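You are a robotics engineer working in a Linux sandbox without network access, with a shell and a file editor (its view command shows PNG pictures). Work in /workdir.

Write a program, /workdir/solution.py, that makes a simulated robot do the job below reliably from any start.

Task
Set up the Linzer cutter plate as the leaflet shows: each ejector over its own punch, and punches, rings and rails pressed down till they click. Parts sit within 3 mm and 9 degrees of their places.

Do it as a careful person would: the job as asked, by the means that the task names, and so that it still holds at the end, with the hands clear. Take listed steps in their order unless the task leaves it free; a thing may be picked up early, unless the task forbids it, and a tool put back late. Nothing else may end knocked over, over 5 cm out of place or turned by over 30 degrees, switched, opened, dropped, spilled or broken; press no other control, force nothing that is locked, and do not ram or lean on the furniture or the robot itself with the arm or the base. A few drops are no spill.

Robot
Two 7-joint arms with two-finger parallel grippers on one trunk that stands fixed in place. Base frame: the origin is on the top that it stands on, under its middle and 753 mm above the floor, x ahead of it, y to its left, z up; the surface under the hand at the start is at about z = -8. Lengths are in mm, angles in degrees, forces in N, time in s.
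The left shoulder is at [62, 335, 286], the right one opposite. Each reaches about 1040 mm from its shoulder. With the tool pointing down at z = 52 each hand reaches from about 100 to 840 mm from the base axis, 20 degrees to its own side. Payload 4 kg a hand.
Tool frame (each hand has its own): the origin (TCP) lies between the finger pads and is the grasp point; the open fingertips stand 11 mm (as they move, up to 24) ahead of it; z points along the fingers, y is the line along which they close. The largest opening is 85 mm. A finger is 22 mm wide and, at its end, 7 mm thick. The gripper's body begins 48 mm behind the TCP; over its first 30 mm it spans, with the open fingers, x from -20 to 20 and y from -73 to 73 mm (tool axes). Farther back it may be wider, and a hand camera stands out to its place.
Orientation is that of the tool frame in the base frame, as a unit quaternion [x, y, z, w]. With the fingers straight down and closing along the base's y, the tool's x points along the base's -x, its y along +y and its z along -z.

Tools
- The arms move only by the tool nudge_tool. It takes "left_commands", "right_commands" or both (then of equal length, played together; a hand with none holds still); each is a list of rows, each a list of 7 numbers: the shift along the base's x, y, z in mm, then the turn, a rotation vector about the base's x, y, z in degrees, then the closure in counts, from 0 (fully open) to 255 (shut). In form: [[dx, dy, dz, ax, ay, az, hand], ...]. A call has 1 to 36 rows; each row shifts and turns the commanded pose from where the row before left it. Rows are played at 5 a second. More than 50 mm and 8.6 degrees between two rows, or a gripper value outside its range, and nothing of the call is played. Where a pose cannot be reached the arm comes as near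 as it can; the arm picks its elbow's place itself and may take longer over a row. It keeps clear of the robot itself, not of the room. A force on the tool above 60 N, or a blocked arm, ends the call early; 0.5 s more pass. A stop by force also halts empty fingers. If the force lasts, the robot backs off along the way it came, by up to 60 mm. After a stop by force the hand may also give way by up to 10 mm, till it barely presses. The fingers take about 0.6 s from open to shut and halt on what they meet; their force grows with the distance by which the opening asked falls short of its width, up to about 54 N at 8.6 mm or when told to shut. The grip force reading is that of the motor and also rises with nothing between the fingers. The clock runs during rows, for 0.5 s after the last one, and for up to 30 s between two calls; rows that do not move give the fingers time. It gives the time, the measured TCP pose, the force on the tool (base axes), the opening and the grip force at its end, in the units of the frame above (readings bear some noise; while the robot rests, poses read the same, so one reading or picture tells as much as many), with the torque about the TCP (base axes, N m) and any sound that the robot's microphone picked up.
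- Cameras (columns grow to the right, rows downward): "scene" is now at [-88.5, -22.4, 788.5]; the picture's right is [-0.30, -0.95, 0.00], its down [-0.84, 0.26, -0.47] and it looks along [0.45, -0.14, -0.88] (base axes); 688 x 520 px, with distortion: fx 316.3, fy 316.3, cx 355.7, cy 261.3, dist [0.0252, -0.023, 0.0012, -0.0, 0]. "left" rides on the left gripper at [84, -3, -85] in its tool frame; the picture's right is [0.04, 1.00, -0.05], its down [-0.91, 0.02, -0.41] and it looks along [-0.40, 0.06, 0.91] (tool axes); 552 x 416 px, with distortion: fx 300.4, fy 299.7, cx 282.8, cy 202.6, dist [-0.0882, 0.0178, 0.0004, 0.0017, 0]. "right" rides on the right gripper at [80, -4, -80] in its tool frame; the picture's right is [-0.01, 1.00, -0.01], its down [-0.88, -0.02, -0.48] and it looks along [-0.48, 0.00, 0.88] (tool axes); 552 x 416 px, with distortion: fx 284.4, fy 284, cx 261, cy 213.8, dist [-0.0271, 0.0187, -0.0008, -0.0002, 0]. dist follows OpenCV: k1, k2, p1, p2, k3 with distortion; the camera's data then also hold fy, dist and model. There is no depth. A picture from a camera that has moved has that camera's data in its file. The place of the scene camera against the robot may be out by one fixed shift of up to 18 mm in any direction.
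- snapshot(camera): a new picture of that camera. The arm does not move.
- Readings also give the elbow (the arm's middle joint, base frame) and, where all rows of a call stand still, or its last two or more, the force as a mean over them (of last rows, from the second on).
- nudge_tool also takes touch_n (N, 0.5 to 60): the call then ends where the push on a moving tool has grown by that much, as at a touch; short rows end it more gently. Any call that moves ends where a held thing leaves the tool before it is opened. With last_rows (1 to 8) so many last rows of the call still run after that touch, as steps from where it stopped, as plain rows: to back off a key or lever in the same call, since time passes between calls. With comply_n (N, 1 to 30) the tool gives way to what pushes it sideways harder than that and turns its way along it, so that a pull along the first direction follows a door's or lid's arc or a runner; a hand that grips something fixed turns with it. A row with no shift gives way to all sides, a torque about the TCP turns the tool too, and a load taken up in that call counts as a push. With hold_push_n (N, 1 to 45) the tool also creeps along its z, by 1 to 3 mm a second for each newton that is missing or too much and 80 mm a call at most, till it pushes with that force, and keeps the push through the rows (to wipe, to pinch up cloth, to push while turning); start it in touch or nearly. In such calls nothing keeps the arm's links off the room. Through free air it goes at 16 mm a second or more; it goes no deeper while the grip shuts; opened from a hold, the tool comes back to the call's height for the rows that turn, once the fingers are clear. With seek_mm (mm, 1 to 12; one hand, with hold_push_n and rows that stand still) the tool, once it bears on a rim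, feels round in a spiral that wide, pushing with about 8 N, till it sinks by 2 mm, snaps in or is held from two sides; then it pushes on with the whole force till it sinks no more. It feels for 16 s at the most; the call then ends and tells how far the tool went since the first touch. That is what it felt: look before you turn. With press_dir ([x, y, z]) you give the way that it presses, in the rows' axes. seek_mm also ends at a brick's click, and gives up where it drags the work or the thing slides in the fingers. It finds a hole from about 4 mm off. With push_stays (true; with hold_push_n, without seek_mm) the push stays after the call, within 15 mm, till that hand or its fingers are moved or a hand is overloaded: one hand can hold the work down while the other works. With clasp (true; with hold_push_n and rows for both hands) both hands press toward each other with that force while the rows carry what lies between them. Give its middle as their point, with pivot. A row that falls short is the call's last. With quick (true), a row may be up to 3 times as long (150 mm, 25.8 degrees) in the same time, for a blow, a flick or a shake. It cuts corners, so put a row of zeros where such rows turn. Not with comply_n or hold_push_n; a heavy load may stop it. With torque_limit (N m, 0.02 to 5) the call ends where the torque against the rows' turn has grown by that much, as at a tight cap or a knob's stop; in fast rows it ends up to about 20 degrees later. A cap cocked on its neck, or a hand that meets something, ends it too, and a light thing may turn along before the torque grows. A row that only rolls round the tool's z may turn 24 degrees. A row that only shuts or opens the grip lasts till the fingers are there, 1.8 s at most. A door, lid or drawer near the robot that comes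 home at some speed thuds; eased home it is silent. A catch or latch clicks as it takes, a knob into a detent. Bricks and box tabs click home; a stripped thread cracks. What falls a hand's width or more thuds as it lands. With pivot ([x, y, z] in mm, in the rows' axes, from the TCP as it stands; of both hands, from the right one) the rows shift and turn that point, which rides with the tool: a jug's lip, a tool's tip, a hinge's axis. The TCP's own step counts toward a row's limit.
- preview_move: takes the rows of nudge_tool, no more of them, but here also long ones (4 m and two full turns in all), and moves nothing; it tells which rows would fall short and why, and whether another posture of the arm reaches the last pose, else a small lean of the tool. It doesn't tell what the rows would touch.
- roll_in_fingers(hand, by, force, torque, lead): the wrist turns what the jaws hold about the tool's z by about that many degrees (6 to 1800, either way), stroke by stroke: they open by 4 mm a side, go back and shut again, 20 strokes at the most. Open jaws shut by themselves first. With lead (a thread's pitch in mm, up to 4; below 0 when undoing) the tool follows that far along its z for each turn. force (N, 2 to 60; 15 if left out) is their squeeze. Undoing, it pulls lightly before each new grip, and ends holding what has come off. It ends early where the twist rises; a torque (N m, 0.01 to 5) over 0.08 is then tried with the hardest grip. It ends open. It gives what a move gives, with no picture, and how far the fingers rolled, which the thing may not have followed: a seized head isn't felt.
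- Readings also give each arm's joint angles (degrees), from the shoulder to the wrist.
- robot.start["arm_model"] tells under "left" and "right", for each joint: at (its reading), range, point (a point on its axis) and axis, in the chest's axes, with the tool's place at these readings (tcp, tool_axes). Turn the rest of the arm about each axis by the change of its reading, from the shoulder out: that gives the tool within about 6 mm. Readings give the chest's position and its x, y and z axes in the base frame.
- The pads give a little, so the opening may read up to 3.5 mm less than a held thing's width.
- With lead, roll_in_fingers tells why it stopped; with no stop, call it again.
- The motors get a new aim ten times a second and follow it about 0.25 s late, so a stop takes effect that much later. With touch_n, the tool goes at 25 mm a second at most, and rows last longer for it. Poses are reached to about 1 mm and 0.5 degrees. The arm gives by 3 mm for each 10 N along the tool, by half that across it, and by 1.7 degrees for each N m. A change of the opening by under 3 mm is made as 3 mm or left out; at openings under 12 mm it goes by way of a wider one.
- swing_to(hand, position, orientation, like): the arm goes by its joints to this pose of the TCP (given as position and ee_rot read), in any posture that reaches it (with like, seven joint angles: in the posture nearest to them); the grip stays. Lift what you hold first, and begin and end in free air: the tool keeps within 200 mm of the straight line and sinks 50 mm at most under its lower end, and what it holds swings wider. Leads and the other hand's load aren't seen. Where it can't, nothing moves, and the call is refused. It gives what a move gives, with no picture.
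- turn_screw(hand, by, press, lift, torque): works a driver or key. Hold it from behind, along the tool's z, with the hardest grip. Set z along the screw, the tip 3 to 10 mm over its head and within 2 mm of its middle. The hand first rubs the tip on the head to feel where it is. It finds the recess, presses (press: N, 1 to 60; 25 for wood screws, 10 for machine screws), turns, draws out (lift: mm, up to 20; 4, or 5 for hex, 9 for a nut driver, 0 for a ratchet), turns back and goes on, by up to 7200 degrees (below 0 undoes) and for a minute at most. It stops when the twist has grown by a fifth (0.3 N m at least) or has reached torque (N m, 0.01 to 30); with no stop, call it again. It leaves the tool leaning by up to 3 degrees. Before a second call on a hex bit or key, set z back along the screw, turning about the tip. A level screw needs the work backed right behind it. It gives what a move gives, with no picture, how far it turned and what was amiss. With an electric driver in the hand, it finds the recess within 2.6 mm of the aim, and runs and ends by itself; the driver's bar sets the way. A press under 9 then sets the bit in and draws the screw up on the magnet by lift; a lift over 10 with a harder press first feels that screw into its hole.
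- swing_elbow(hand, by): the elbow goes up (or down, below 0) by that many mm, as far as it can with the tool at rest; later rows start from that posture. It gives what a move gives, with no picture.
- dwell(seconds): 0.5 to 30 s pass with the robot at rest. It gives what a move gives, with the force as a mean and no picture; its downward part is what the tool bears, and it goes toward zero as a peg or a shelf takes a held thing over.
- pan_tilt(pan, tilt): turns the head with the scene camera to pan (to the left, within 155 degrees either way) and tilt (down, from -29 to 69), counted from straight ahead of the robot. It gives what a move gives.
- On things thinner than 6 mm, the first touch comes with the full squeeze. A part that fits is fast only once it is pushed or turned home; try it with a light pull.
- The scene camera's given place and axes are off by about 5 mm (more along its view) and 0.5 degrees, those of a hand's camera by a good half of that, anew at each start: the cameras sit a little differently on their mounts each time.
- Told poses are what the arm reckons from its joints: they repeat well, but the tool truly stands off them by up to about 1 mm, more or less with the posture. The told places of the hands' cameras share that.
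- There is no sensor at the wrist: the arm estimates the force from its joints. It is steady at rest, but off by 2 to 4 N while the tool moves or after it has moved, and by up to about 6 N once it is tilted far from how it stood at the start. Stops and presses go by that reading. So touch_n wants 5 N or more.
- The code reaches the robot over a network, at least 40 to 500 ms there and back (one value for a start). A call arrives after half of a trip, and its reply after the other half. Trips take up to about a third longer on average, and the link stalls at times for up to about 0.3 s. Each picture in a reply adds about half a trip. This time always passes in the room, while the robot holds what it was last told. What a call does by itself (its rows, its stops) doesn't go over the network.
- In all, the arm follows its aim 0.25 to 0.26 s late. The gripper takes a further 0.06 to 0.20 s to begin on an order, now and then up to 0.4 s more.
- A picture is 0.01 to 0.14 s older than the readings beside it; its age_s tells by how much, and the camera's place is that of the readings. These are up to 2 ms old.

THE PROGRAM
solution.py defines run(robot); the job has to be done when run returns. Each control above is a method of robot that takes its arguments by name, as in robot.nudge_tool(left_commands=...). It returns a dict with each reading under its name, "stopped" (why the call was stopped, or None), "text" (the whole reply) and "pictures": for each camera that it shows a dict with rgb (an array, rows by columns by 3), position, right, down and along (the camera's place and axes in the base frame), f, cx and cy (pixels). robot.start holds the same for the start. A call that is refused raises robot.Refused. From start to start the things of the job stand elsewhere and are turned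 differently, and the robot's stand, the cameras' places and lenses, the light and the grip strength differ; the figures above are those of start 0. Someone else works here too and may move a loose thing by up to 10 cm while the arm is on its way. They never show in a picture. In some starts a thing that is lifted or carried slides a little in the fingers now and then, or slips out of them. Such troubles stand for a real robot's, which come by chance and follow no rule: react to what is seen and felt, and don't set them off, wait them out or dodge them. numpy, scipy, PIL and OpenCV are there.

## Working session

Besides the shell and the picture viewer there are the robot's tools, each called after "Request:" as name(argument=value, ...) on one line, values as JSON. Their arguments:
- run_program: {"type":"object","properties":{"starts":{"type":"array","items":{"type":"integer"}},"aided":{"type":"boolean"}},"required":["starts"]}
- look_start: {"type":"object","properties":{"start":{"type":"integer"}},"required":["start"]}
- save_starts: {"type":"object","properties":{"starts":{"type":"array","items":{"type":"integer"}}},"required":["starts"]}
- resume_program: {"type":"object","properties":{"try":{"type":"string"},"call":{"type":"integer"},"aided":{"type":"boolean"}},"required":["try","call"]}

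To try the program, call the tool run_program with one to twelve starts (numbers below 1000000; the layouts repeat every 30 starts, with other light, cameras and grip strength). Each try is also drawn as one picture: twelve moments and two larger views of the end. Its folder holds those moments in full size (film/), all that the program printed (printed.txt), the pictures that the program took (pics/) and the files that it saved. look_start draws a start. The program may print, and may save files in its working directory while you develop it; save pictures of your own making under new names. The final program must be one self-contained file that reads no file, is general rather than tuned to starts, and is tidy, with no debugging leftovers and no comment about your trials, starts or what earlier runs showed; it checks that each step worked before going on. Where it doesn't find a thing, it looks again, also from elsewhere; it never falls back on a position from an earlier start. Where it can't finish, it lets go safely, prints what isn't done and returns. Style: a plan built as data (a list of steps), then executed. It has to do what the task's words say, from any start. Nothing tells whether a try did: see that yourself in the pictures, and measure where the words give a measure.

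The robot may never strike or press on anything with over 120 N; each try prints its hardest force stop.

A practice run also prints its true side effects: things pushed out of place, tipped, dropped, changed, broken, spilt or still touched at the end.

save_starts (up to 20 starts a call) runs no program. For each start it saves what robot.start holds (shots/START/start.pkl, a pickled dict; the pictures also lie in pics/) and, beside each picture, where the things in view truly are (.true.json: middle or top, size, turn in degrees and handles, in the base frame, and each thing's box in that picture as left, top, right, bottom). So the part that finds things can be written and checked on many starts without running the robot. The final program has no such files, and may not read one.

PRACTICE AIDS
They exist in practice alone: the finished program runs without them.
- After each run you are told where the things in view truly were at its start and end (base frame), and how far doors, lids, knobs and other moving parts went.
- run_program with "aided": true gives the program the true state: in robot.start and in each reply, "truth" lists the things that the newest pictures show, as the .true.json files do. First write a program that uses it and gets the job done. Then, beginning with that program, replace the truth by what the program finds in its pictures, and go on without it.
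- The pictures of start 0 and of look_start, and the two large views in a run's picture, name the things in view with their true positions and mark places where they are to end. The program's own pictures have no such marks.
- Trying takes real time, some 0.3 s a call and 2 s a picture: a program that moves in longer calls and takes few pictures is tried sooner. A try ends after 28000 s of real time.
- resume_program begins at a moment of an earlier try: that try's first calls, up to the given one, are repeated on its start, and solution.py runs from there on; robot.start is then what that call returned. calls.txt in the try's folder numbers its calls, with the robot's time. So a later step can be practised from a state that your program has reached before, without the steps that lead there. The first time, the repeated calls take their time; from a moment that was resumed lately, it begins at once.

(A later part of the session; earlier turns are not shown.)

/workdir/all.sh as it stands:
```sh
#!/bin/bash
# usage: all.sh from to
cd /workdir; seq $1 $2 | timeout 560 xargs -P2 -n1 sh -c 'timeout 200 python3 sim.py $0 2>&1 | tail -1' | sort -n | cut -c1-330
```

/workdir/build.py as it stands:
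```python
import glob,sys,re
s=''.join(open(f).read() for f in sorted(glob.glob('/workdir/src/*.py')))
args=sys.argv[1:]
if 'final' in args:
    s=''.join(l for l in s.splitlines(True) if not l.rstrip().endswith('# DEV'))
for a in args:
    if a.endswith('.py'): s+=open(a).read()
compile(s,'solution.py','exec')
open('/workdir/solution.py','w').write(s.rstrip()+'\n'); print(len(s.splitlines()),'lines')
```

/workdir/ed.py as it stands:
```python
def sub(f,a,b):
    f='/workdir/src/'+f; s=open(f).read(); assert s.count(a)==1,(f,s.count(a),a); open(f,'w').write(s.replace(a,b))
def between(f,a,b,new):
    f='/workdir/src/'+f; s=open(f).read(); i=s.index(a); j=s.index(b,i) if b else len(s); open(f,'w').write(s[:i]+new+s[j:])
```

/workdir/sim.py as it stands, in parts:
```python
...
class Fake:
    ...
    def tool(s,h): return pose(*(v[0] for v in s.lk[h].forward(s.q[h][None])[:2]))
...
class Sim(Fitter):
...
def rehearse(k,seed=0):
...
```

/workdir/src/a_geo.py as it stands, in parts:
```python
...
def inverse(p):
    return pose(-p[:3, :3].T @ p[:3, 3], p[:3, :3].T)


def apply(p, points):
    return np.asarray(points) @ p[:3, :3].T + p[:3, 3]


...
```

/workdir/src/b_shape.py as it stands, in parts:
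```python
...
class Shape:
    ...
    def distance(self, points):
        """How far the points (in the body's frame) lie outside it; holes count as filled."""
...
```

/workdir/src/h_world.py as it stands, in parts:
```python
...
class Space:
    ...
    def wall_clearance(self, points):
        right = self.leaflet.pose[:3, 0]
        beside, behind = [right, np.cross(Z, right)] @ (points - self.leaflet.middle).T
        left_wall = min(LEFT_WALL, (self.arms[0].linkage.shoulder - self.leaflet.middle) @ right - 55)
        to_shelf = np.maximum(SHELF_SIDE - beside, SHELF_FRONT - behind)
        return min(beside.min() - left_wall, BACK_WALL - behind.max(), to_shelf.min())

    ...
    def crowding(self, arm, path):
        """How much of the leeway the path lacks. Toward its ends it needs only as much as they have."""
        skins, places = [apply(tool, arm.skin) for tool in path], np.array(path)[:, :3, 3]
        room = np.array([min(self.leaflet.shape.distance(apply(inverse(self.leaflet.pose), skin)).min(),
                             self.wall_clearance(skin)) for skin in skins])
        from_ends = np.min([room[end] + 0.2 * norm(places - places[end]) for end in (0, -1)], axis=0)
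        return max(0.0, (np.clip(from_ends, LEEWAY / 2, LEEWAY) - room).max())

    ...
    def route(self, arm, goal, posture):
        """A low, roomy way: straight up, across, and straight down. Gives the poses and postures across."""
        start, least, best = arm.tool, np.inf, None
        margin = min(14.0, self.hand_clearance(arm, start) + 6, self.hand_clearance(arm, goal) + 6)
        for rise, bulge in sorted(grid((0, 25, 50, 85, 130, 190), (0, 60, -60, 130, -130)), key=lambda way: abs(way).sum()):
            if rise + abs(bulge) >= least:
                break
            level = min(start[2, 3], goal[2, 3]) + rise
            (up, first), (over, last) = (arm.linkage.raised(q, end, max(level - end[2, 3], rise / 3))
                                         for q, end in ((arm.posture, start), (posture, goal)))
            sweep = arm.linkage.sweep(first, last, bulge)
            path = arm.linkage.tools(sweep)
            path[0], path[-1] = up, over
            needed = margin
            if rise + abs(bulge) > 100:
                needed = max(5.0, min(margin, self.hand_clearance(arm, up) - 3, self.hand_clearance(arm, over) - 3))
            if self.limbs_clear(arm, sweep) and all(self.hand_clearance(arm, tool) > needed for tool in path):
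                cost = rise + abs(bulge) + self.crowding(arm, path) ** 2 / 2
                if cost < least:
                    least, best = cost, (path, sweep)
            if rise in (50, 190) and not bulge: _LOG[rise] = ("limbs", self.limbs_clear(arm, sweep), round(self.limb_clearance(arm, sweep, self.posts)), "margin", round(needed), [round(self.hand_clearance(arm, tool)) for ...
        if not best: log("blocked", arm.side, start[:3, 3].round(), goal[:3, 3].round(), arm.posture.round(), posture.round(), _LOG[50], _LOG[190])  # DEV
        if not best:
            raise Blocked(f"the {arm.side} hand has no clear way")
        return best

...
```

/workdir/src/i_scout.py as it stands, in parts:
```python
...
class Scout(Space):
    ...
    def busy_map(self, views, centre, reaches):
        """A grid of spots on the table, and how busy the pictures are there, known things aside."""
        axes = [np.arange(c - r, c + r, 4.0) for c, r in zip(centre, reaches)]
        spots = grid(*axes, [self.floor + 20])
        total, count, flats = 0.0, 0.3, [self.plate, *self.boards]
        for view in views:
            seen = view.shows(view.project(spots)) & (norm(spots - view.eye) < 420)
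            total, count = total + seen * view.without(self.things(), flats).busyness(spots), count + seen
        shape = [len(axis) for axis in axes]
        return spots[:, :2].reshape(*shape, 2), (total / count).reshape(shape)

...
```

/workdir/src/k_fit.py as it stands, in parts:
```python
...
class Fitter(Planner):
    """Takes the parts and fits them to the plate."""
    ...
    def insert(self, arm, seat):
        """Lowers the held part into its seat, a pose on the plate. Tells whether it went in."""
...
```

```bash
cd /workdir && python3 - <<'EOF'
from ed import *
sub('i_scout.py','total, count, flats = 0.0, 0.3,','total, count, flats = np.zeros(len(spots)), 0.3,')
EOF
cat > /tmp/f.py <<'EOF'
import sys; sys.path.insert(0,'/workdir')
import sim; from sim import *
old=Sim.route
def route(s,arm,goal,posture):
    path,sw=old(s,arm,goal,posture); P=np.array(path)[:,:3,3]
    if arm.held and P[:,2].max()>180:
        c=s.crowding(arm,path); keepf=Sim.crowding; Sim.crowding=lambda *a:0; p0,_=Fitter.route(s,arm,goal,posture); Sim.crowding=keepf
        lee=[round(s.leaflet.shape.distance(apply(inverse(s.leaflet.pose)@t,arm.skin)).min()) for t in p0]; wl=[round(s.wall_clearance(apply(t,arm.skin))) for t in p0]
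        print(arm.side,arm.held.name,arm.tool[:3,3].round(),goal[:3,3].round(),'top',P[:,2].max().round(),'crowd',round(c),'| before',np.array(p0)[:,2,3].max().round(),round(s.crowding(arm,p0)),'leaf',min(lee),'wall',min(wl),file=sys.stderr)
    return path,sw
Sim.route=route
for k in sys.argv[1:]: rehearse(int(k))
EOF
python3 /tmp/f.py 26 27 15 > /tmp/o0 2>&1 & python3 /tmp/f.py 28 29 18 2>&1 | cut -c1-200; wait; cut -c1-200 /tmp/o0; V=1 python3 sim.py 23 | grep -B5 -A3 TROUBLE | cut -c1-330
```

```text
right rail [ 451. -279.   67.] [ 332. -133.  122.] top 257.0 crowd 0 | before 122.0 33 leaf 14 wall 81
28 done 11 36s rows 2465 swings 17 detours 0 short 0 lee [30. 43.] carries 20 high [110 131 257] rows 219 defl 36 {}
right rail [ 539. -657.   58.] [ 453. -164.  112.] top 188.0 crowd 3 | before 112.0 39 leaf 9 wall 29
29 done 11 30s rows 2156 swings 14 detours 0 short 0 lee [43. 43.] carries 18 high [121 122 188] rows 227 defl 48 {}
right rail [ 530. -526.   64.] [ 453. -164.  116.] top 194.0 crowd 0 | before 194.0 0 leaf 55 wall 121
18 done 11 26s rows 2168 swings 11 detours 0 short 0 lee [47. 47.] carries 18 high [119 124 194] rows 235 defl 47 {}
right rail [ 407. -298.   64.] [ 452. -166.  119.] top 254.0 crowd 0 | before 194.0 13 leaf 32 wall 78
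26 done 11 31s rows 2245 swings 16 detours 0 short 0 lee [25. 45.] carries 18 high [112 119 254] rows 260 defl 33 {}
right rail [ 515. -679.   69.] [ 468. -132.  122.] top 199.0 crowd 1 | before 122.0 34 leaf 14 wall 88
27 done 11 29s rows 1971 swings 17 detours 0 short 0 lee [42. 42.] carries 17 high [110 125 199] rows 190 defl 54 {}
right ring [ 520. -343.   70.] [342. -30.  88.] top 200.0 crowd 0 | before 155.0 17 leaf 31 wall 66
15 done 11 35s rows 2092 swings 26 detours 0 short 0 lee [33. 41.] carries 17 high [119 124 200] rows 198 defl 35 {}
closed rail 26.506666666666664 expected 26.5 F [0. 0. 0.] 0.0
handover 4.0 [468. 12.7 114.9]
blocked left [ 392. -297. 61.] [468. 13. 115.] [ 59. 74. -19. 23. 19. 85. -77.] [ 13. 40. 0. 112. -74. 46. -131.] ('limbs', True, 22, 'margin', 14, [40, -1, -3, -3, 14, 7, 15, 33, 38]) ('limbs', True, 22, 'margin', 14, [40, -3, -3, 11, 40, 40, 40, 40, 40])
detour
blocked left [ 392. -297. 61.] [470. 271. 269.] [ 59. 74. -19. 23. 19. 85. -77.] [ 20. 12. 0. 103. 19. 60. -77.] ('limbs', True, 22, 'margin', 14, [40, -3, -3, -13, -9, 14, 40]) ('limbs', True, 22, 'margin', 14, [40, -2, -2, -13, -9, 14, 40])
TROUBLE the left hand has no clear way
    at [('fit_part', 309), ('advance', 247), ('hand_over', 139), ('travel', 151), ('go', 157), ('route', 65), ('route', 116)]
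Trying again: the left hand has no clear way.
travel left [ 225.75 -178.73 65.5 ] 8 [ 72. 45. -0. 86. 0. 49. -53.] [-15. 3. -26. -1. 24. 3. -19.] 0.0
```

```bash
cd /workdir && python3 - <<'EOF'
from ed import *
sub('h_world.py','path) ** 2 / 2','path) ** 2 / 3')
EOF
./all.sh 10 13 | cut -c1-160; python3 build.py final; grep -c DEV solution.py; md5sum solution.py
```

```text
10 done 11 26s rows 2473 swings 20 detours 0 short 0 lee [39. 42.] carries 20 high [126 126 130] rows 250 defl 36 {}
11 done 11 33s rows 1957 swings 20 detours 2 short 0 lee [27. 43.] carries 16 high [119 119 133] rows 178 defl 35 {}
12 done 11 33s rows 1981 swings 12 detours 0 short 0 lee [39. 39.] carries 16 high [104 107 109] rows 196 defl 36 {}
13 done 11 27s rows 2036 swings 21 detours 0 short 0 lee [29. 40.] carries 16 high [106 110 126] rows 167 defl 38 {}
2023 lines
0
860977257b95f88f91bae6693573fa60  solution.py
```

Request:
run_program(starts=[618,650,681,712,743,774,805,836,867,899])

```text
start 618: the program ran to its end; ended at 1316 s after 829 calls; force stops 0; side effects: none; picture: runs/029_start618/film.png
truly, at the start (base frame, mm): star ejector middle [425.0, 188.0, 10.0], turned 82.0 degrees; heart ejector middle [327.0, 46.0, 13.0], turned 98.0 degrees; diamond ejector middle [301.0, -44.0, 13.0], turned -40.0 degrees; star punch middle [218.0, 76.0, 20.0], turned 10.0 degrees; fluted ring middle [307.0, -467.0, 20.0], turned 174.0 degrees; heart punch middle [133.0, -50.0, 5.0], turned -148.0 degrees; fluted ring middle [315.0, -703.0, 8.0], turned 168.0 degrees; diamond punch middle [352.0, 144.0, 16.0], turned 84.0 degrees; fluted ring middle [253.0, -454.0, 20.0], turned -77.0 degrees; roller rail middle [407.0, -519.0, 20.0], turned -118.0 degrees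; roller rail middle [508.0, -590.0, 15.0], turned -109.0 degrees; punch board middle [312.0, 36.0, 0.0], turned -83.0 degrees; cutter plate leaflet middle [598.0, -195.0, 132.0], turned -85.0 degrees; cutter plate middle [358.0, -246.0, 8.0], turned -85.0 degrees; ring board middle [381.0, -520.0, 0.0], turned -85.0 degrees; green towel middle [353.0, -833.0, 20.0], its own corners [[385.0, -789.0, -3.0], [252.0, -884.0, 21.0], [367.0, -773.0, -5.0], [497.0, -797.0, -1.0]], 16% lying open
truly, at the end (base frame, mm): star ejector middle [352.0, -172.0, 20.0], turned -13.0 degrees; heart ejector middle [358.0, -247.0, 20.0], turned -85.0 degrees; diamond ejector middle [364.0, -321.0, 20.0], turned -84.0 degrees; star punch middle [352.0, -171.0, 22.0], turned -13.0 degrees; fluted ring middle [351.0, -172.0, 22.0], turned 125.0 degrees; heart punch middle [357.0, -246.0, 22.0], turned -85.0 degrees; fluted ring middle [358.0, -246.0, 22.0], turned 34.0 degrees; diamond punch middle [364.0, -320.0, 22.0], turned -86.0 degrees; fluted ring middle [364.0, -320.0, 22.0], turned -146.0 degrees; roller rail middle [300.0, -251.0, 22.0], turned -85.0 degrees; roller rail middle [416.0, -241.0, 22.0], turned 95.0 degrees; green towel middle [353.0, -833.0, 20.0], its own corners [[385.0, -789.0, -3.0], [252.0, -884.0, 21.0], [367.0, -773.0, -5.0], [497.0, -797.0, -1.0]], 16% lying open; ring board middle [381.0, -520.0, 0.0], turned -85.0 degrees; punch board middle [312.0, 36.0, 0.0], turned -83.0 degrees
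Trying again: the heart punch slipped out.
Trying again: the diamond punch slipped out.
Trying again: the ring does not click there.
Trying again: the fingers met something on their way to the ring.
Trying again: the fingers met something on their way to the ring.
Trying again: the fingers did not close on the ring.
Trying again: the fingers met something on their way to the ring.
The cutter plate is set up.

start 650: the program ran to its end; ended at 989 s after 611 calls; force stops 0; side effects: none; picture: runs/029_start650/film.png
truly, at the start (base frame, mm): star ejector middle [413.0, 351.0, 11.0], turned 87.0 degrees; heart ejector middle [478.0, 292.0, 11.0], turned 53.0 degrees; diamond ejector middle [324.0, 253.0, 11.0], turned 136.0 degrees; star punch middle [382.0, 505.0, 6.0], turned -130.0 degrees; fluted ring middle [300.0, -148.0, 19.0], turned 57.0 degrees; heart punch middle [249.0, 121.0, 3.0], turned 25.0 degrees; fluted ring middle [294.0, -300.0, 19.0], turned -163.0 degrees; diamond punch middle [312.0, 323.0, 15.0], turned -102.0 degrees; fluted ring middle [208.0, -311.0, 13.0], turned 57.0 degrees; roller rail middle [384.0, -231.0, 19.0], turned -97.0 degrees; roller rail middle [433.0, -272.0, 13.0], turned -89.0 degrees; cutter plate leaflet middle [621.0, 51.0, 126.0], turned -94.0 degrees; cutter plate middle [379.0, 66.0, 5.0], turned -94.0 degrees; ring board middle [353.0, -230.0, -3.0], turned -85.0 degrees; green towel middle [288.0, -513.0, 17.0], its own corners [[326.0, -474.0, -6.0], [181.0, -549.0, 18.0], [311.0, -456.0, -8.0], [436.0, -499.0, -4.0]], 16% lying open; punch board middle [396.0, 341.0, -3.0], turned -94.0 degrees
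truly, at the end (base frame, mm): star ejector middle [384.0, 144.0, 19.0], turned -20.0 degrees; heart ejector middle [379.0, 66.0, 19.0], turned -93.0 degrees; diamond ejector middle [374.0, -11.0, 19.0], turned 86.0 degrees; star punch middle [383.0, 144.0, 21.0], turned 122.0 degrees; fluted ring middle [384.0, 144.0, 21.0], turned 57.0 degrees; heart punch middle [378.0, 66.0, 21.0], turned -92.0 degrees; fluted ring middle [379.0, 66.0, 21.0], turned -124.0 degrees; diamond punch middle [374.0, -12.0, 21.0], turned -95.0 degrees; fluted ring middle [374.0, -12.0, 21.0], turned -32.0 degrees; roller rail middle [318.0, 70.0, 21.0], turned -94.0 degrees; roller rail middle [440.0, 62.0, 21.0], turned 86.0 degrees; green towel middle [288.0, -513.0, 17.0], its own corners [[326.0, -474.0, -6.0], [181.0, -549.0, 18.0], [311.0, -456.0, -8.0], [436.0, -499.0, -4.0]], 16% lying open; punch board middle [396.0, 341.0, -3.0], turned -94.0 degrees
Trying again: the heart punch slipped out.
Trying again: the heart punch has moved.
The cutter plate is set up.

start 681: the program ran to its end; ended at 1851 s after 1061 calls; force stops 0; side effects: none; picture: runs/029_start681/film.png
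truly, at the start (base frame, mm): star ejector middle [327.0, 320.0, 10.0], turned -63.0 degrees; heart ejector middle [420.0, 261.0, 10.0], turned 89.0 degrees; diamond ejector middle [321.0, 177.0, 10.0], turned -123.0 degrees; star punch middle [191.0, 360.0, 1.0], turned -2.0 degrees; fluted ring middle [234.0, -332.0, 17.0], turned 153.0 degrees; heart punch middle [232.0, 307.0, 14.0], turned -82.0 degrees; fluted ring middle [215.0, -396.0, 17.0], turned -106.0 degrees; diamond punch middle [435.0, -25.0, 1.0], turned 77.0 degrees; fluted ring middle [380.0, -341.0, 17.0], turned -15.0 degrees; roller rail middle [322.0, -404.0, 11.0], turned -71.0 degrees; roller rail middle [339.0, -548.0, 0.0], turned 2.0 degrees; cutter plate leaflet middle [564.0, -110.0, 130.0], turned -88.0 degrees; green towel middle [281.0, -702.0, 17.0], its own corners [[316.0, -660.0, -5.0], [178.0, -747.0, 19.0], [299.0, -643.0, -7.0], [427.0, -674.0, -4.0]], 16% lying open; ring board middle [328.0, -391.0, -3.0], turned -88.0 degrees; cutter plate middle [321.0, -116.0, 5.0], turned -88.0 degrees
truly, at the end (base frame, mm): star ejector middle [322.0, -50.0, 17.0], turned -89.0 degrees; heart ejector middle [322.0, -121.0, 17.0], turned -89.0 degrees; diamond ejector middle [323.0, -193.0, 17.0], turned -88.0 degrees; star punch middle [322.0, -49.0, 19.0], turned -18.0 degrees; fluted ring middle [322.0, -50.0, 19.0], turned 150.0 degrees; heart punch middle [322.0, -121.0, 19.0], turned -89.0 degrees; fluted ring middle [323.0, -121.0, 19.0], turned -120.0 degrees; diamond punch middle [323.0, -193.0, 19.0], turned -90.0 degrees; fluted ring middle [323.0, -193.0, 19.0], turned -60.0 degrees; roller rail middle [379.0, -121.0, 19.0], turned -90.0 degrees; roller rail middle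 [339.0, -548.0, 0.0], turned 2.0 degrees; green towel middle [281.0, -702.0, 17.0], its own corners [[316.0, -660.0, -5.0], [178.0, -747.0, 19.0], [299.0, -643.0, -7.0], [427.0, -674.0, -4.0]], 16% lying open; punch board middle [291.0, 200.0, -3.0], turned -88.0 degrees; ring board middle [328.0, -391.0, -3.0], turned -88.0 degrees
Trying again: what seemed the star punch is the heart punch.
Trying again: the diamond punch slipped out.
Trying again: the ring does not click there.
Trying again: the ring does not click there.
Trying again: neither hand can get at the rail.
Trying again: neither hand can get at the rail.
Trying again: neither hand can get at the rail.
Trying again: neither hand can get at the rail.
Trying again: neither hand can get at the rail.
Trying again: neither hand can get at the rail.
Trying again: neither hand can get at the rail.
Trying again: neither hand can get at the rail.
Trying again: neither hand can get at the rail.
Trying again: neither hand can get at the rail.
Trying again: neither hand can get at the rail.
Trying again: neither hand can get at the rail.
Trying again: the rail is nowhere to be seen.
Trying again: neither hand can get at the rail.
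Trying again: neither hand can get at the rail.
Trying again: neither hand can get at the rail.
Not done: rail on a pair of pins.

start 712: the program ran to its end; ended at 881 s after 638 calls; force stops 0; side effects: none; picture: runs/029_start712/film.png
truly, at the start (base frame, mm): star ejector middle [263.0, 16.0, -2.0], turned -41.0 degrees; heart ejector middle [205.0, 485.0, 6.0], turned -70.0 degrees; diamond ejector middle [386.0, 414.0, 11.0], turned -107.0 degrees; star punch middle [272.0, 173.0, 6.0], turned 1.0 degrees; fluted ring middle [305.0, -152.0, 18.0], turned 148.0 degrees; heart punch middle [280.0, 532.0, 6.0], turned -130.0 degrees; fluted ring middle [325.0, -344.0, 14.0], turned -1.0 degrees; diamond punch middle [354.0, 463.0, 14.0], turned 113.0 degrees; fluted ring middle [256.0, -226.0, 18.0], turned -154.0 degrees; roller rail middle [378.0, -200.0, 18.0], turned -109.0 degrees; roller rail middle [424.0, -206.0, 18.0], turned 71.0 degrees; cutter plate leaflet middle [626.0, 79.0, 128.0], turned -94.0 degrees; ring board middle [363.0, -199.0, -4.0], turned -93.0 degrees; cutter plate middle [377.0, 75.0, 5.0], turned -93.0 degrees; green towel middle [293.0, -505.0, 16.0], its own corners [[330.0, -466.0, -6.0], [186.0, -542.0, 18.0], [315.0, -448.0, -8.0], [440.0, -489.0, -5.0]], 16% lying open; punch board middle [361.0, 396.0, -4.0], turned -83.0 degrees
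truly, at the end (base frame, mm): star ejector middle [382.0, 155.0, 19.0], turned -93.0 degrees; heart ejector middle [378.0, 76.0, 19.0], turned -93.0 degrees; diamond ejector middle [374.0, -5.0, 19.0], turned -92.0 degrees; star punch middle [383.0, 155.0, 21.0], turned -93.0 degrees; fluted ring middle [382.0, 155.0, 21.0], turned 58.0 degrees; heart punch middle [377.0, 75.0, 21.0], turned -94.0 degrees; fluted ring middle [378.0, 75.0, 21.0], turned -3.0 degrees; diamond punch middle [373.0, -5.0, 21.0], turned -93.0 degrees; fluted ring middle [373.0, -5.0, 21.0], turned 147.0 degrees; roller rail middle [440.0, 72.0, 21.0], turned -93.0 degrees; roller rail middle [315.0, 79.0, 21.0], turned 87.0 degrees; green towel middle [293.0, -505.0, 16.0], its own corners [[330.0, -466.0, -6.0], [186.0, -542.0, 18.0], [315.0, -448.0, -8.0], [440.0, -489.0, -5.0]], 16% lying open; punch board middle [361.0, 396.0, -4.0], turned -83.0 degrees
Trying again: the heart punch has moved.
Trying again: the ring does not click there.
The cutter plate is set up.

start 743: the program ran to its end; ended at 1296 s after 758 calls; force stops 0; side effects: none; picture: runs/029_start743/film.png
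truly, at the start (base frame, mm): star ejector middle [360.0, 348.0, 10.0], turned 163.0 degrees; heart ejector middle [445.0, 312.0, 10.0], turned 155.0 degrees; diamond ejector middle [241.0, 356.0, 10.0], turned -80.0 degrees; star punch middle [270.0, 489.0, 5.0], turned 156.0 degrees; fluted ring middle [241.0, -136.0, 17.0], turned -170.0 degrees; heart punch middle [351.0, 217.0, 14.0], turned 179.0 degrees; fluted ring middle [256.0, -391.0, 5.0], turned 124.0 degrees; diamond punch middle [402.0, 444.0, 13.0], turned -102.0 degrees; fluted ring middle [185.0, -98.0, 11.0], turned 102.0 degrees; roller rail middle [304.0, -269.0, 12.0], turned -89.0 degrees; roller rail middle [459.0, -284.0, 11.0], turned -169.0 degrees; cutter plate leaflet middle [569.0, 39.0, 126.0], turned -90.0 degrees; ring board middle [326.0, -236.0, -3.0], turned -90.0 degrees; cutter plate middle [326.0, 39.0, 5.0], turned -90.0 degrees; punch board middle [316.0, 321.0, -3.0], turned -90.0 degrees
truly, at the end (base frame, mm): star ejector middle [316.0, 110.0, 17.0], turned 127.0 degrees; heart ejector middle [317.0, 41.0, 17.0], turned -88.0 degrees; diamond ejector middle [319.0, -28.0, 17.0], turned -89.0 degrees; star punch middle [316.0, 111.0, 19.0], turned -17.0 degrees; fluted ring middle [316.0, 110.0, 19.0], turned 151.0 degrees; heart punch middle [317.0, 41.0, 19.0], turned -88.0 degrees; fluted ring middle [317.0, 41.0, 19.0], turned 121.0 degrees; diamond punch middle [319.0, -28.0, 19.0], turned -88.0 degrees; fluted ring middle [319.0, -28.0, 19.0], turned -29.0 degrees; roller rail middle [263.0, 40.0, 19.0], turned 91.0 degrees; roller rail middle [371.0, 42.0, 19.0], turned -89.0 degrees; green towel middle [271.0, -545.0, 18.0], its own corners [[307.0,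 -504.0, -4.0], [167.0, -587.0, 19.0], [291.0, -487.0, -6.0], [417.0, -521.0, -3.0]], 16% lying open; punch board middle [316.0, 321.0, -3.0], turned -90.0 degrees
Trying again: the star punch slipped out.
Trying again: the star punch has moved.
Trying again: the heart punch slipped out.
Trying again: the ring does not click there.
The cutter plate is set up.

start 774: the program ran to its end; ended at 1168 s after 665 calls; force stops 0; side effects: none; picture: runs/029_start774/film.png
truly, at the start (base frame, mm): star ejector middle [399.0, 92.0, 17.0], turned -141.0 degrees; heart ejector middle [231.0, -46.0, 4.0], turned 57.0 degrees; diamond ejector middle [495.0, 176.0, 17.0], turned 11.0 degrees; star punch middle [436.0, 275.0, 11.0], turned -143.0 degrees; fluted ring middle [244.0, -361.0, 23.0], turned -119.0 degrees; heart punch middle [210.0, -128.0, 8.0], turned 161.0 degrees; fluted ring middle [238.0, -586.0, 11.0], turned 114.0 degrees; diamond punch middle [248.0, 120.0, 19.0], turned 79.0 degrees; fluted ring middle [465.0, -421.0, 11.0], turned 174.0 degrees; roller rail middle [282.0, -433.0, 23.0], turned -122.0 degrees; roller rail middle [380.0, -442.0, 23.0], turned -103.0 degrees; cutter plate leaflet middle [571.0, -188.0, 122.0], turned -96.0 degrees; green towel middle [218.0, -739.0, 23.0], its own corners [[258.0, -702.0, 0.0], [110.0, -771.0, 24.0], [243.0, -683.0, -2.0], [366.0, -731.0, 2.0]], 16% lying open; cutter plate middle [331.0, -164.0, 10.0], turned -96.0 degrees; punch board middle [361.0, 103.0, 3.0], turned -96.0 degrees; ring board middle [281.0, -432.0, 3.0], turned -99.0 degrees
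truly, at the end (base frame, mm): star ejector middle [333.0, -92.0, 22.0], turned -166.0 degrees; heart ejector middle [327.0, -163.0, 22.0], turned -94.0 degrees; diamond ejector middle [322.0, -235.0, 22.0], turned -95.0 degrees; star punch middle [332.0, -93.0, 24.0], turned -166.0 degrees; fluted ring middle [332.0, -92.0, 24.0], turned -94.0 degrees; heart punch middle [327.0, -163.0, 24.0], turned -94.0 degrees; fluted ring middle [327.0, -163.0, 24.0], turned 56.0 degrees; diamond punch middle [322.0, -234.0, 24.0], turned -94.0 degrees; fluted ring middle [322.0, -234.0, 24.0], turned 146.0 degrees; roller rail middle [271.0, -159.0, 24.0], turned -94.0 degrees; roller rail middle [383.0, -167.0, 24.0], turned -94.0 degrees; green towel middle [218.0, -739.0, 23.0], its own corners [[258.0, -702.0, 0.0], [110.0, -771.0, 24.0], [243.0, -683.0, -2.0], [366.0, -731.0, 2.0]], 16% lying open; punch board middle [361.0, 103.0, 3.0], turned -96.0 degrees; ring board middle [281.0, -432.0, 3.0], turned -99.0 degrees
Trying again: the ring does not click there.
Trying again: the ring does not click there.
Trying again: the ring does not click there.
The cutter plate is set up.

start 805: the program ran to its end; ended at 1415 s after 852 calls; force stops 1, the hardest at 60 N; side effects: none; picture: runs/029_start805/film.png
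truly, at the start (base frame, mm): star ejector middle [206.0, 184.0, 3.0], turned 22.0 degrees; heart ejector middle [350.0, 415.0, 12.0], turned 56.0 degrees; diamond ejector middle [363.0, 284.0, 15.0], turned -3.0 degrees; star punch middle [279.0, 202.0, 22.0], turned -94.0 degrees; fluted ring middle [282.0, -237.0, 22.0], turned 26.0 degrees; heart punch middle [214.0, 104.0, 7.0], turned 35.0 degrees; fluted ring middle [195.0, -121.0, 10.0], turned 133.0 degrees; diamond punch middle [468.0, 54.0, 6.0], turned -86.0 degrees; fluted ring middle [509.0, -318.0, 10.0], turned 90.0 degrees; roller rail middle [344.0, -337.0, 16.0], turned 89.0 degrees; roller rail middle [425.0, -308.0, 22.0], turned 113.0 degrees; cutter plate leaflet middle [631.0, -28.0, 128.0], turned -91.0 degrees; ring board middle [344.0, -323.0, 2.0], turned -92.0 degrees; cutter plate middle [371.0, -29.0, 10.0], turned -91.0 degrees; punch board middle [370.0, 270.0, 2.0], turned -87.0 degrees
truly, at the end (base frame, mm): star ejector middle [372.0, 43.0, 22.0], turned -20.0 degrees; heart ejector middle [371.0, -29.0, 22.0], turned -92.0 degrees; diamond ejector middle [369.0, -102.0, 22.0], turned -92.0 degrees; star punch middle [372.0, 42.0, 24.0], turned -163.0 degrees; fluted ring middle [372.0, 43.0, 24.0], turned -2.0 degrees; heart punch middle [370.0, -29.0, 24.0], turned -92.0 degrees; fluted ring middle [370.0, -29.0, 24.0], turned 148.0 degrees; diamond punch middle [368.0, -102.0, 24.0], turned 88.0 degrees; fluted ring middle [368.0, -102.0, 24.0], turned -91.0 degrees; roller rail middle [427.0, -31.0, 24.0], turned 89.0 degrees; roller rail middle [313.0, -28.0, 24.0], turned 88.0 degrees; green towel middle [304.0, -612.0, 22.0], its own corners [[341.0, -572.0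, 0.0], [199.0, -653.0, 23.0], [325.0, -554.0, -2.0], [451.0, -591.0, 1.0]], 16% lying open; punch board middle [370.0, 270.0, 2.0], turned -87.0 degrees; ring board middle [344.0, -323.0, 2.0], turned -92.0 degrees
Trying again: the star punch slipped out.
Trying again: the diamond punch has moved.
Trying again: the ring does not click there.
Trying again: the ring does not click there.
Trying again: the ring slipped out.
The cutter plate is set up.

start 836: the program ran to its end; ended at 1021 s after 638 calls; force stops 0; side effects: none; picture: runs/029_start836/film.png
truly, at the start (base frame, mm): star ejector middle [304.0, 376.0, 13.0], turned -102.0 degrees; heart ejector middle [299.0, 477.0, 9.0], turned -22.0 degrees; diamond ejector middle [241.0, 254.0, 13.0], turned 144.0 degrees; star punch middle [247.0, 435.0, 20.0], turned 86.0 degrees; fluted ring middle [220.0, -162.0, 20.0], turned -34.0 degrees; heart punch middle [456.0, 429.0, 9.0], turned 68.0 degrees; fluted ring middle [173.0, -326.0, 20.0], turned -142.0 degrees; diamond punch middle [171.0, 361.0, 16.0], turned 140.0 degrees; fluted ring middle [285.0, -414.0, 9.0], turned -135.0 degrees; roller rail middle [343.0, -243.0, 20.0], turned 72.0 degrees; roller rail middle [456.0, -250.0, 12.0], turned 42.0 degrees; cutter plate leaflet middle [563.0, 66.0, 127.0], turned -87.0 degrees; cutter plate middle [304.0, 33.0, 8.0], turned -88.0 degrees; green towel middle [270.0, -552.0, 20.0], its own corners [[304.0, -510.0, -2.0], [167.0, -598.0, 22.0], [288.0, -493.0, -4.0], [416.0, -523.0, -1.0]], 16% lying open; ring board middle [303.0, -246.0, 0.0], turned -96.0 degrees; punch board middle [287.0, 337.0, 0.0], turned -87.0 degrees
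truly, at the end (base frame, mm): star ejector middle [301.0, 106.0, 21.0], turned -89.0 degrees; heart ejector middle [303.0, 32.0, 21.0], turned -88.0 degrees; diamond ejector middle [305.0, -42.0, 21.0], turned 93.0 degrees; star punch middle [300.0, 108.0, 23.0], turned -17.0 degrees; fluted ring middle [300.0, 107.0, 23.0], turned -89.0 degrees; heart punch middle [302.0, 32.0, 23.0], turned -88.0 degrees; fluted ring middle [303.0, 32.0, 23.0], turned 122.0 degrees; diamond punch middle [305.0, -42.0, 23.0], turned 93.0 degrees; fluted ring middle [305.0, -42.0, 23.0], turned -178.0 degrees; roller rail middle [244.0, 30.0, 23.0], turned 92.0 degrees; roller rail middle [361.0, 34.0, 23.0], turned -88.0 degrees; green towel middle [270.0, -552.0, 20.0], its own corners [[304.0, -510.0, -2.0], [167.0, -598.0, 22.0], [288.0, -493.0, -4.0], [416.0, -523.0, -1.0]], 16% lying open; punch board middle [287.0, 337.0, 0.0], turned -87.0 degrees
Trying again: the ring does not click there.
The cutter plate is set up.

start 867: the program ran to its end; ended at 975 s after 593 calls; force stops 0; side effects: none; picture: runs/029_start867/film.png
truly, at the start (base frame, mm): star ejector middle [467.0, 63.0, 20.0], turned -51.0 degrees; heart ejector middle [351.0, 70.0, 20.0], turned 127.0 degrees; diamond ejector middle [297.0, -96.0, 20.0], turned 42.0 degrees; star punch middle [226.0, -141.0, 14.0], turned -4.0 degrees; fluted ring middle [284.0, -527.0, 26.0], turned -49.0 degrees; heart punch middle [218.0, 67.0, 24.0], turned 99.0 degrees; diamond punch middle [275.0, -38.0, 23.0], turned 105.0 degrees; fluted ring middle [264.0, -677.0, 26.0], turned -177.0 degrees; roller rail middle [381.0, -542.0, 26.0], turned -77.0 degrees; roller rail middle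 [475.0, -624.0, 21.0], turned 126.0 degrees; punch board middle [339.0, 0.0, 6.0], turned -95.0 degrees; cutter plate leaflet middle [604.0, -285.0, 138.0], turned -91.0 degrees; ring board middle [354.0, -554.0, 6.0], turned -91.0 degrees; cutter plate middle [360.0, -279.0, 13.0], turned -91.0 degrees; green towel middle [292.0, -862.0, 26.0], its own corners [[328.0, -821.0, 3.0], [186.0, -902.0, 27.0], [313.0, -804.0, 1.0], [438.0, -842.0, 5.0]], 16% lying open
truly, at the end (base frame, mm): star ejector middle [362.0, -207.0, 26.0], turned -92.0 degrees; heart ejector middle [360.0, -279.0, 26.0], turned -91.0 degrees; diamond ejector middle [358.0, -352.0, 26.0], turned -92.0 degrees; star punch middle [362.0, -206.0, 28.0], turned -20.0 degrees; fluted ring middle [362.0, -207.0, 28.0], turned -91.0 degrees; heart punch middle [360.0, -279.0, 28.0], turned -91.0 degrees; fluted ring middle [360.0, -279.0, 28.0], turned -152.0 degrees; diamond punch middle [358.0, -352.0, 28.0], turned 89.0 degrees; fluted ring middle [358.0, -352.0, 28.0], turned 88.0 degrees; roller rail middle [303.0, -278.0, 28.0], turned -92.0 degrees; roller rail middle [417.0, -281.0, 28.0], turned 89.0 degrees; green towel middle [292.0, -862.0, 26.0], its own corners [[328.0, -821.0, 3.0], [186.0, -902.0, 27.0], [313.0, -804.0, 1.0], [438.0, -842.0, 5.0]], 16% lying open; ring board middle [354.0, -554.0, 6.0], turned -91.0 degrees; punch board middle [339.0, 0.0, 6.0], turned -95.0 degrees
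Trying again: the left hand did not get there.
Trying again: the ring does not click there.
The cutter plate is set up.

start 899: the program ran to its end; ended at 1041 s after 705 calls; force stops 0; side effects: none; picture: runs/029_start899/film.png
truly, at the start (base frame, mm): star ejector middle [325.0, 35.0, 11.0], turned -120.0 degrees; heart ejector middle [390.0, 113.0, 11.0], turned 151.0 degrees; diamond ejector middle [229.0, 117.0, 11.0], turned -67.0 degrees; star punch middle [196.0, -240.0, 6.0], turned -127.0 degrees; fluted ring middle [261.0, -491.0, 18.0], turned 9.0 degrees; heart punch middle [390.0, -142.0, 6.0], turned -159.0 degrees; diamond punch middle [270.0, 142.0, 14.0], turned 114.0 degrees; fluted ring middle [261.0, -646.0, 18.0], turned 54.0 degrees; roller rail middle [365.0, -579.0, 18.0], turned -104.0 degrees; roller rail middle [480.0, -623.0, 10.0], turned -30.0 degrees; ring board middle [326.0, -581.0, -3.0], turned -94.0 degrees; punch board middle [325.0, 19.0, -3.0], turned -97.0 degrees; cutter plate leaflet middle [593.0, -278.0, 119.0], turned -91.0 degrees; cutter plate middle [344.0, -300.0, 5.0], turned -93.0 degrees; green towel middle [256.0, -880.0, 17.0], its own corners [[294.0, -841.0, -5.0], [149.0, -917.0, 18.0], [279.0, -823.0, -7.0], [403.0, -865.0, -4.0]], 16% lying open
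truly, at the end (base frame, mm): star ejector middle [347.0, -224.0, 18.0], turned -165.0 degrees; heart ejector middle [343.0, -299.0, 18.0], turned -94.0 degrees; diamond ejector middle [339.0, -374.0, 18.0], turned 86.0 degrees; star punch middle [347.0, -225.0, 20.0], turned -165.0 degrees; fluted ring middle [347.0, -224.0, 20.0], turned -33.0 degrees; heart punch middle [342.0, -299.0, 20.0], turned -93.0 degrees; fluted ring middle [343.0, -299.0, 20.0], turned 177.0 degrees; diamond punch middle [338.0, -374.0, 20.0], turned -94.0 degrees; fluted ring middle [338.0, -374.0, 20.0], turned 56.0 degrees; roller rail middle [284.0, -296.0, 20.0], turned -93.0 degrees; roller rail middle [402.0, -302.0, 20.0], turned 87.0 degrees; ring board middle [326.0, -581.0, -3.0], turned -94.0 degrees; punch board middle [326.0, 19.0, -3.0], turned -97.0 degrees; green towel middle [256.0, -880.0, 17.0], its own corners [[294.0, -841.0, -5.0], [149.0, -917.0, 18.0], [279.0, -823.0, -7.0], [403.0, -865.0, -4.0]], 16% lying open
Trying again: the ring does not click there.
Trying again: the ring does not click there.
Trying again: the left hand cannot reach there.
The cutter plate is set up.
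```

```bash
cd /workdir && md5sum solution.py && ls && ls runs | tail -15 && wc -l src/*.py
```

```text
860977257b95f88f91bae6693573fa60  solution.py
all.sh
b1.py
b2.py
b3.py
b4.py
b5.py
b6.py
base.py
build.py
cfg.json
dev.py
ds
e1.py
ed.py
final_v1.py
fp.py
hs.py
kin0.py
lg.sh
lst.py
lst.txt
lst2.py
m22.pkl
meas0.py
meas1.py
meas2.py
meas3.py
meas4.py
meas5.py
meas6.py
mont.py
pics
runs
shots
sim.py
sm.py
solution.py
src
start0
t1.py
t2.py
t3.py
t4.py
t5.py
t6.py
t7.py
t8.py
t9.py
t_exp.py
t_survey.py
v
v1.py
v2.py
v3.py
v4.py
v5.py
x1.py
x2.py
027_start525
027_start556
027_start587
028_start370
028_start587
029_start618
029_start650
029_start681
029_start712
029_start743
029_start774
029_start805
029_start836
029_start867
029_start899
    92 src/a_geo.py
    92 src/b_shape.py
   187 src/c_parts.py
   112 src/d_view.py
   178 src/e_match.py
   305 src/g_arm.py
   173 src/h_world.py
   347 src/i_scout.py
   208 src/j_plan.py
   333 src/k_fit.py
    36 src/m_run.py
    43 src/y_dev.py
  2106 total
```

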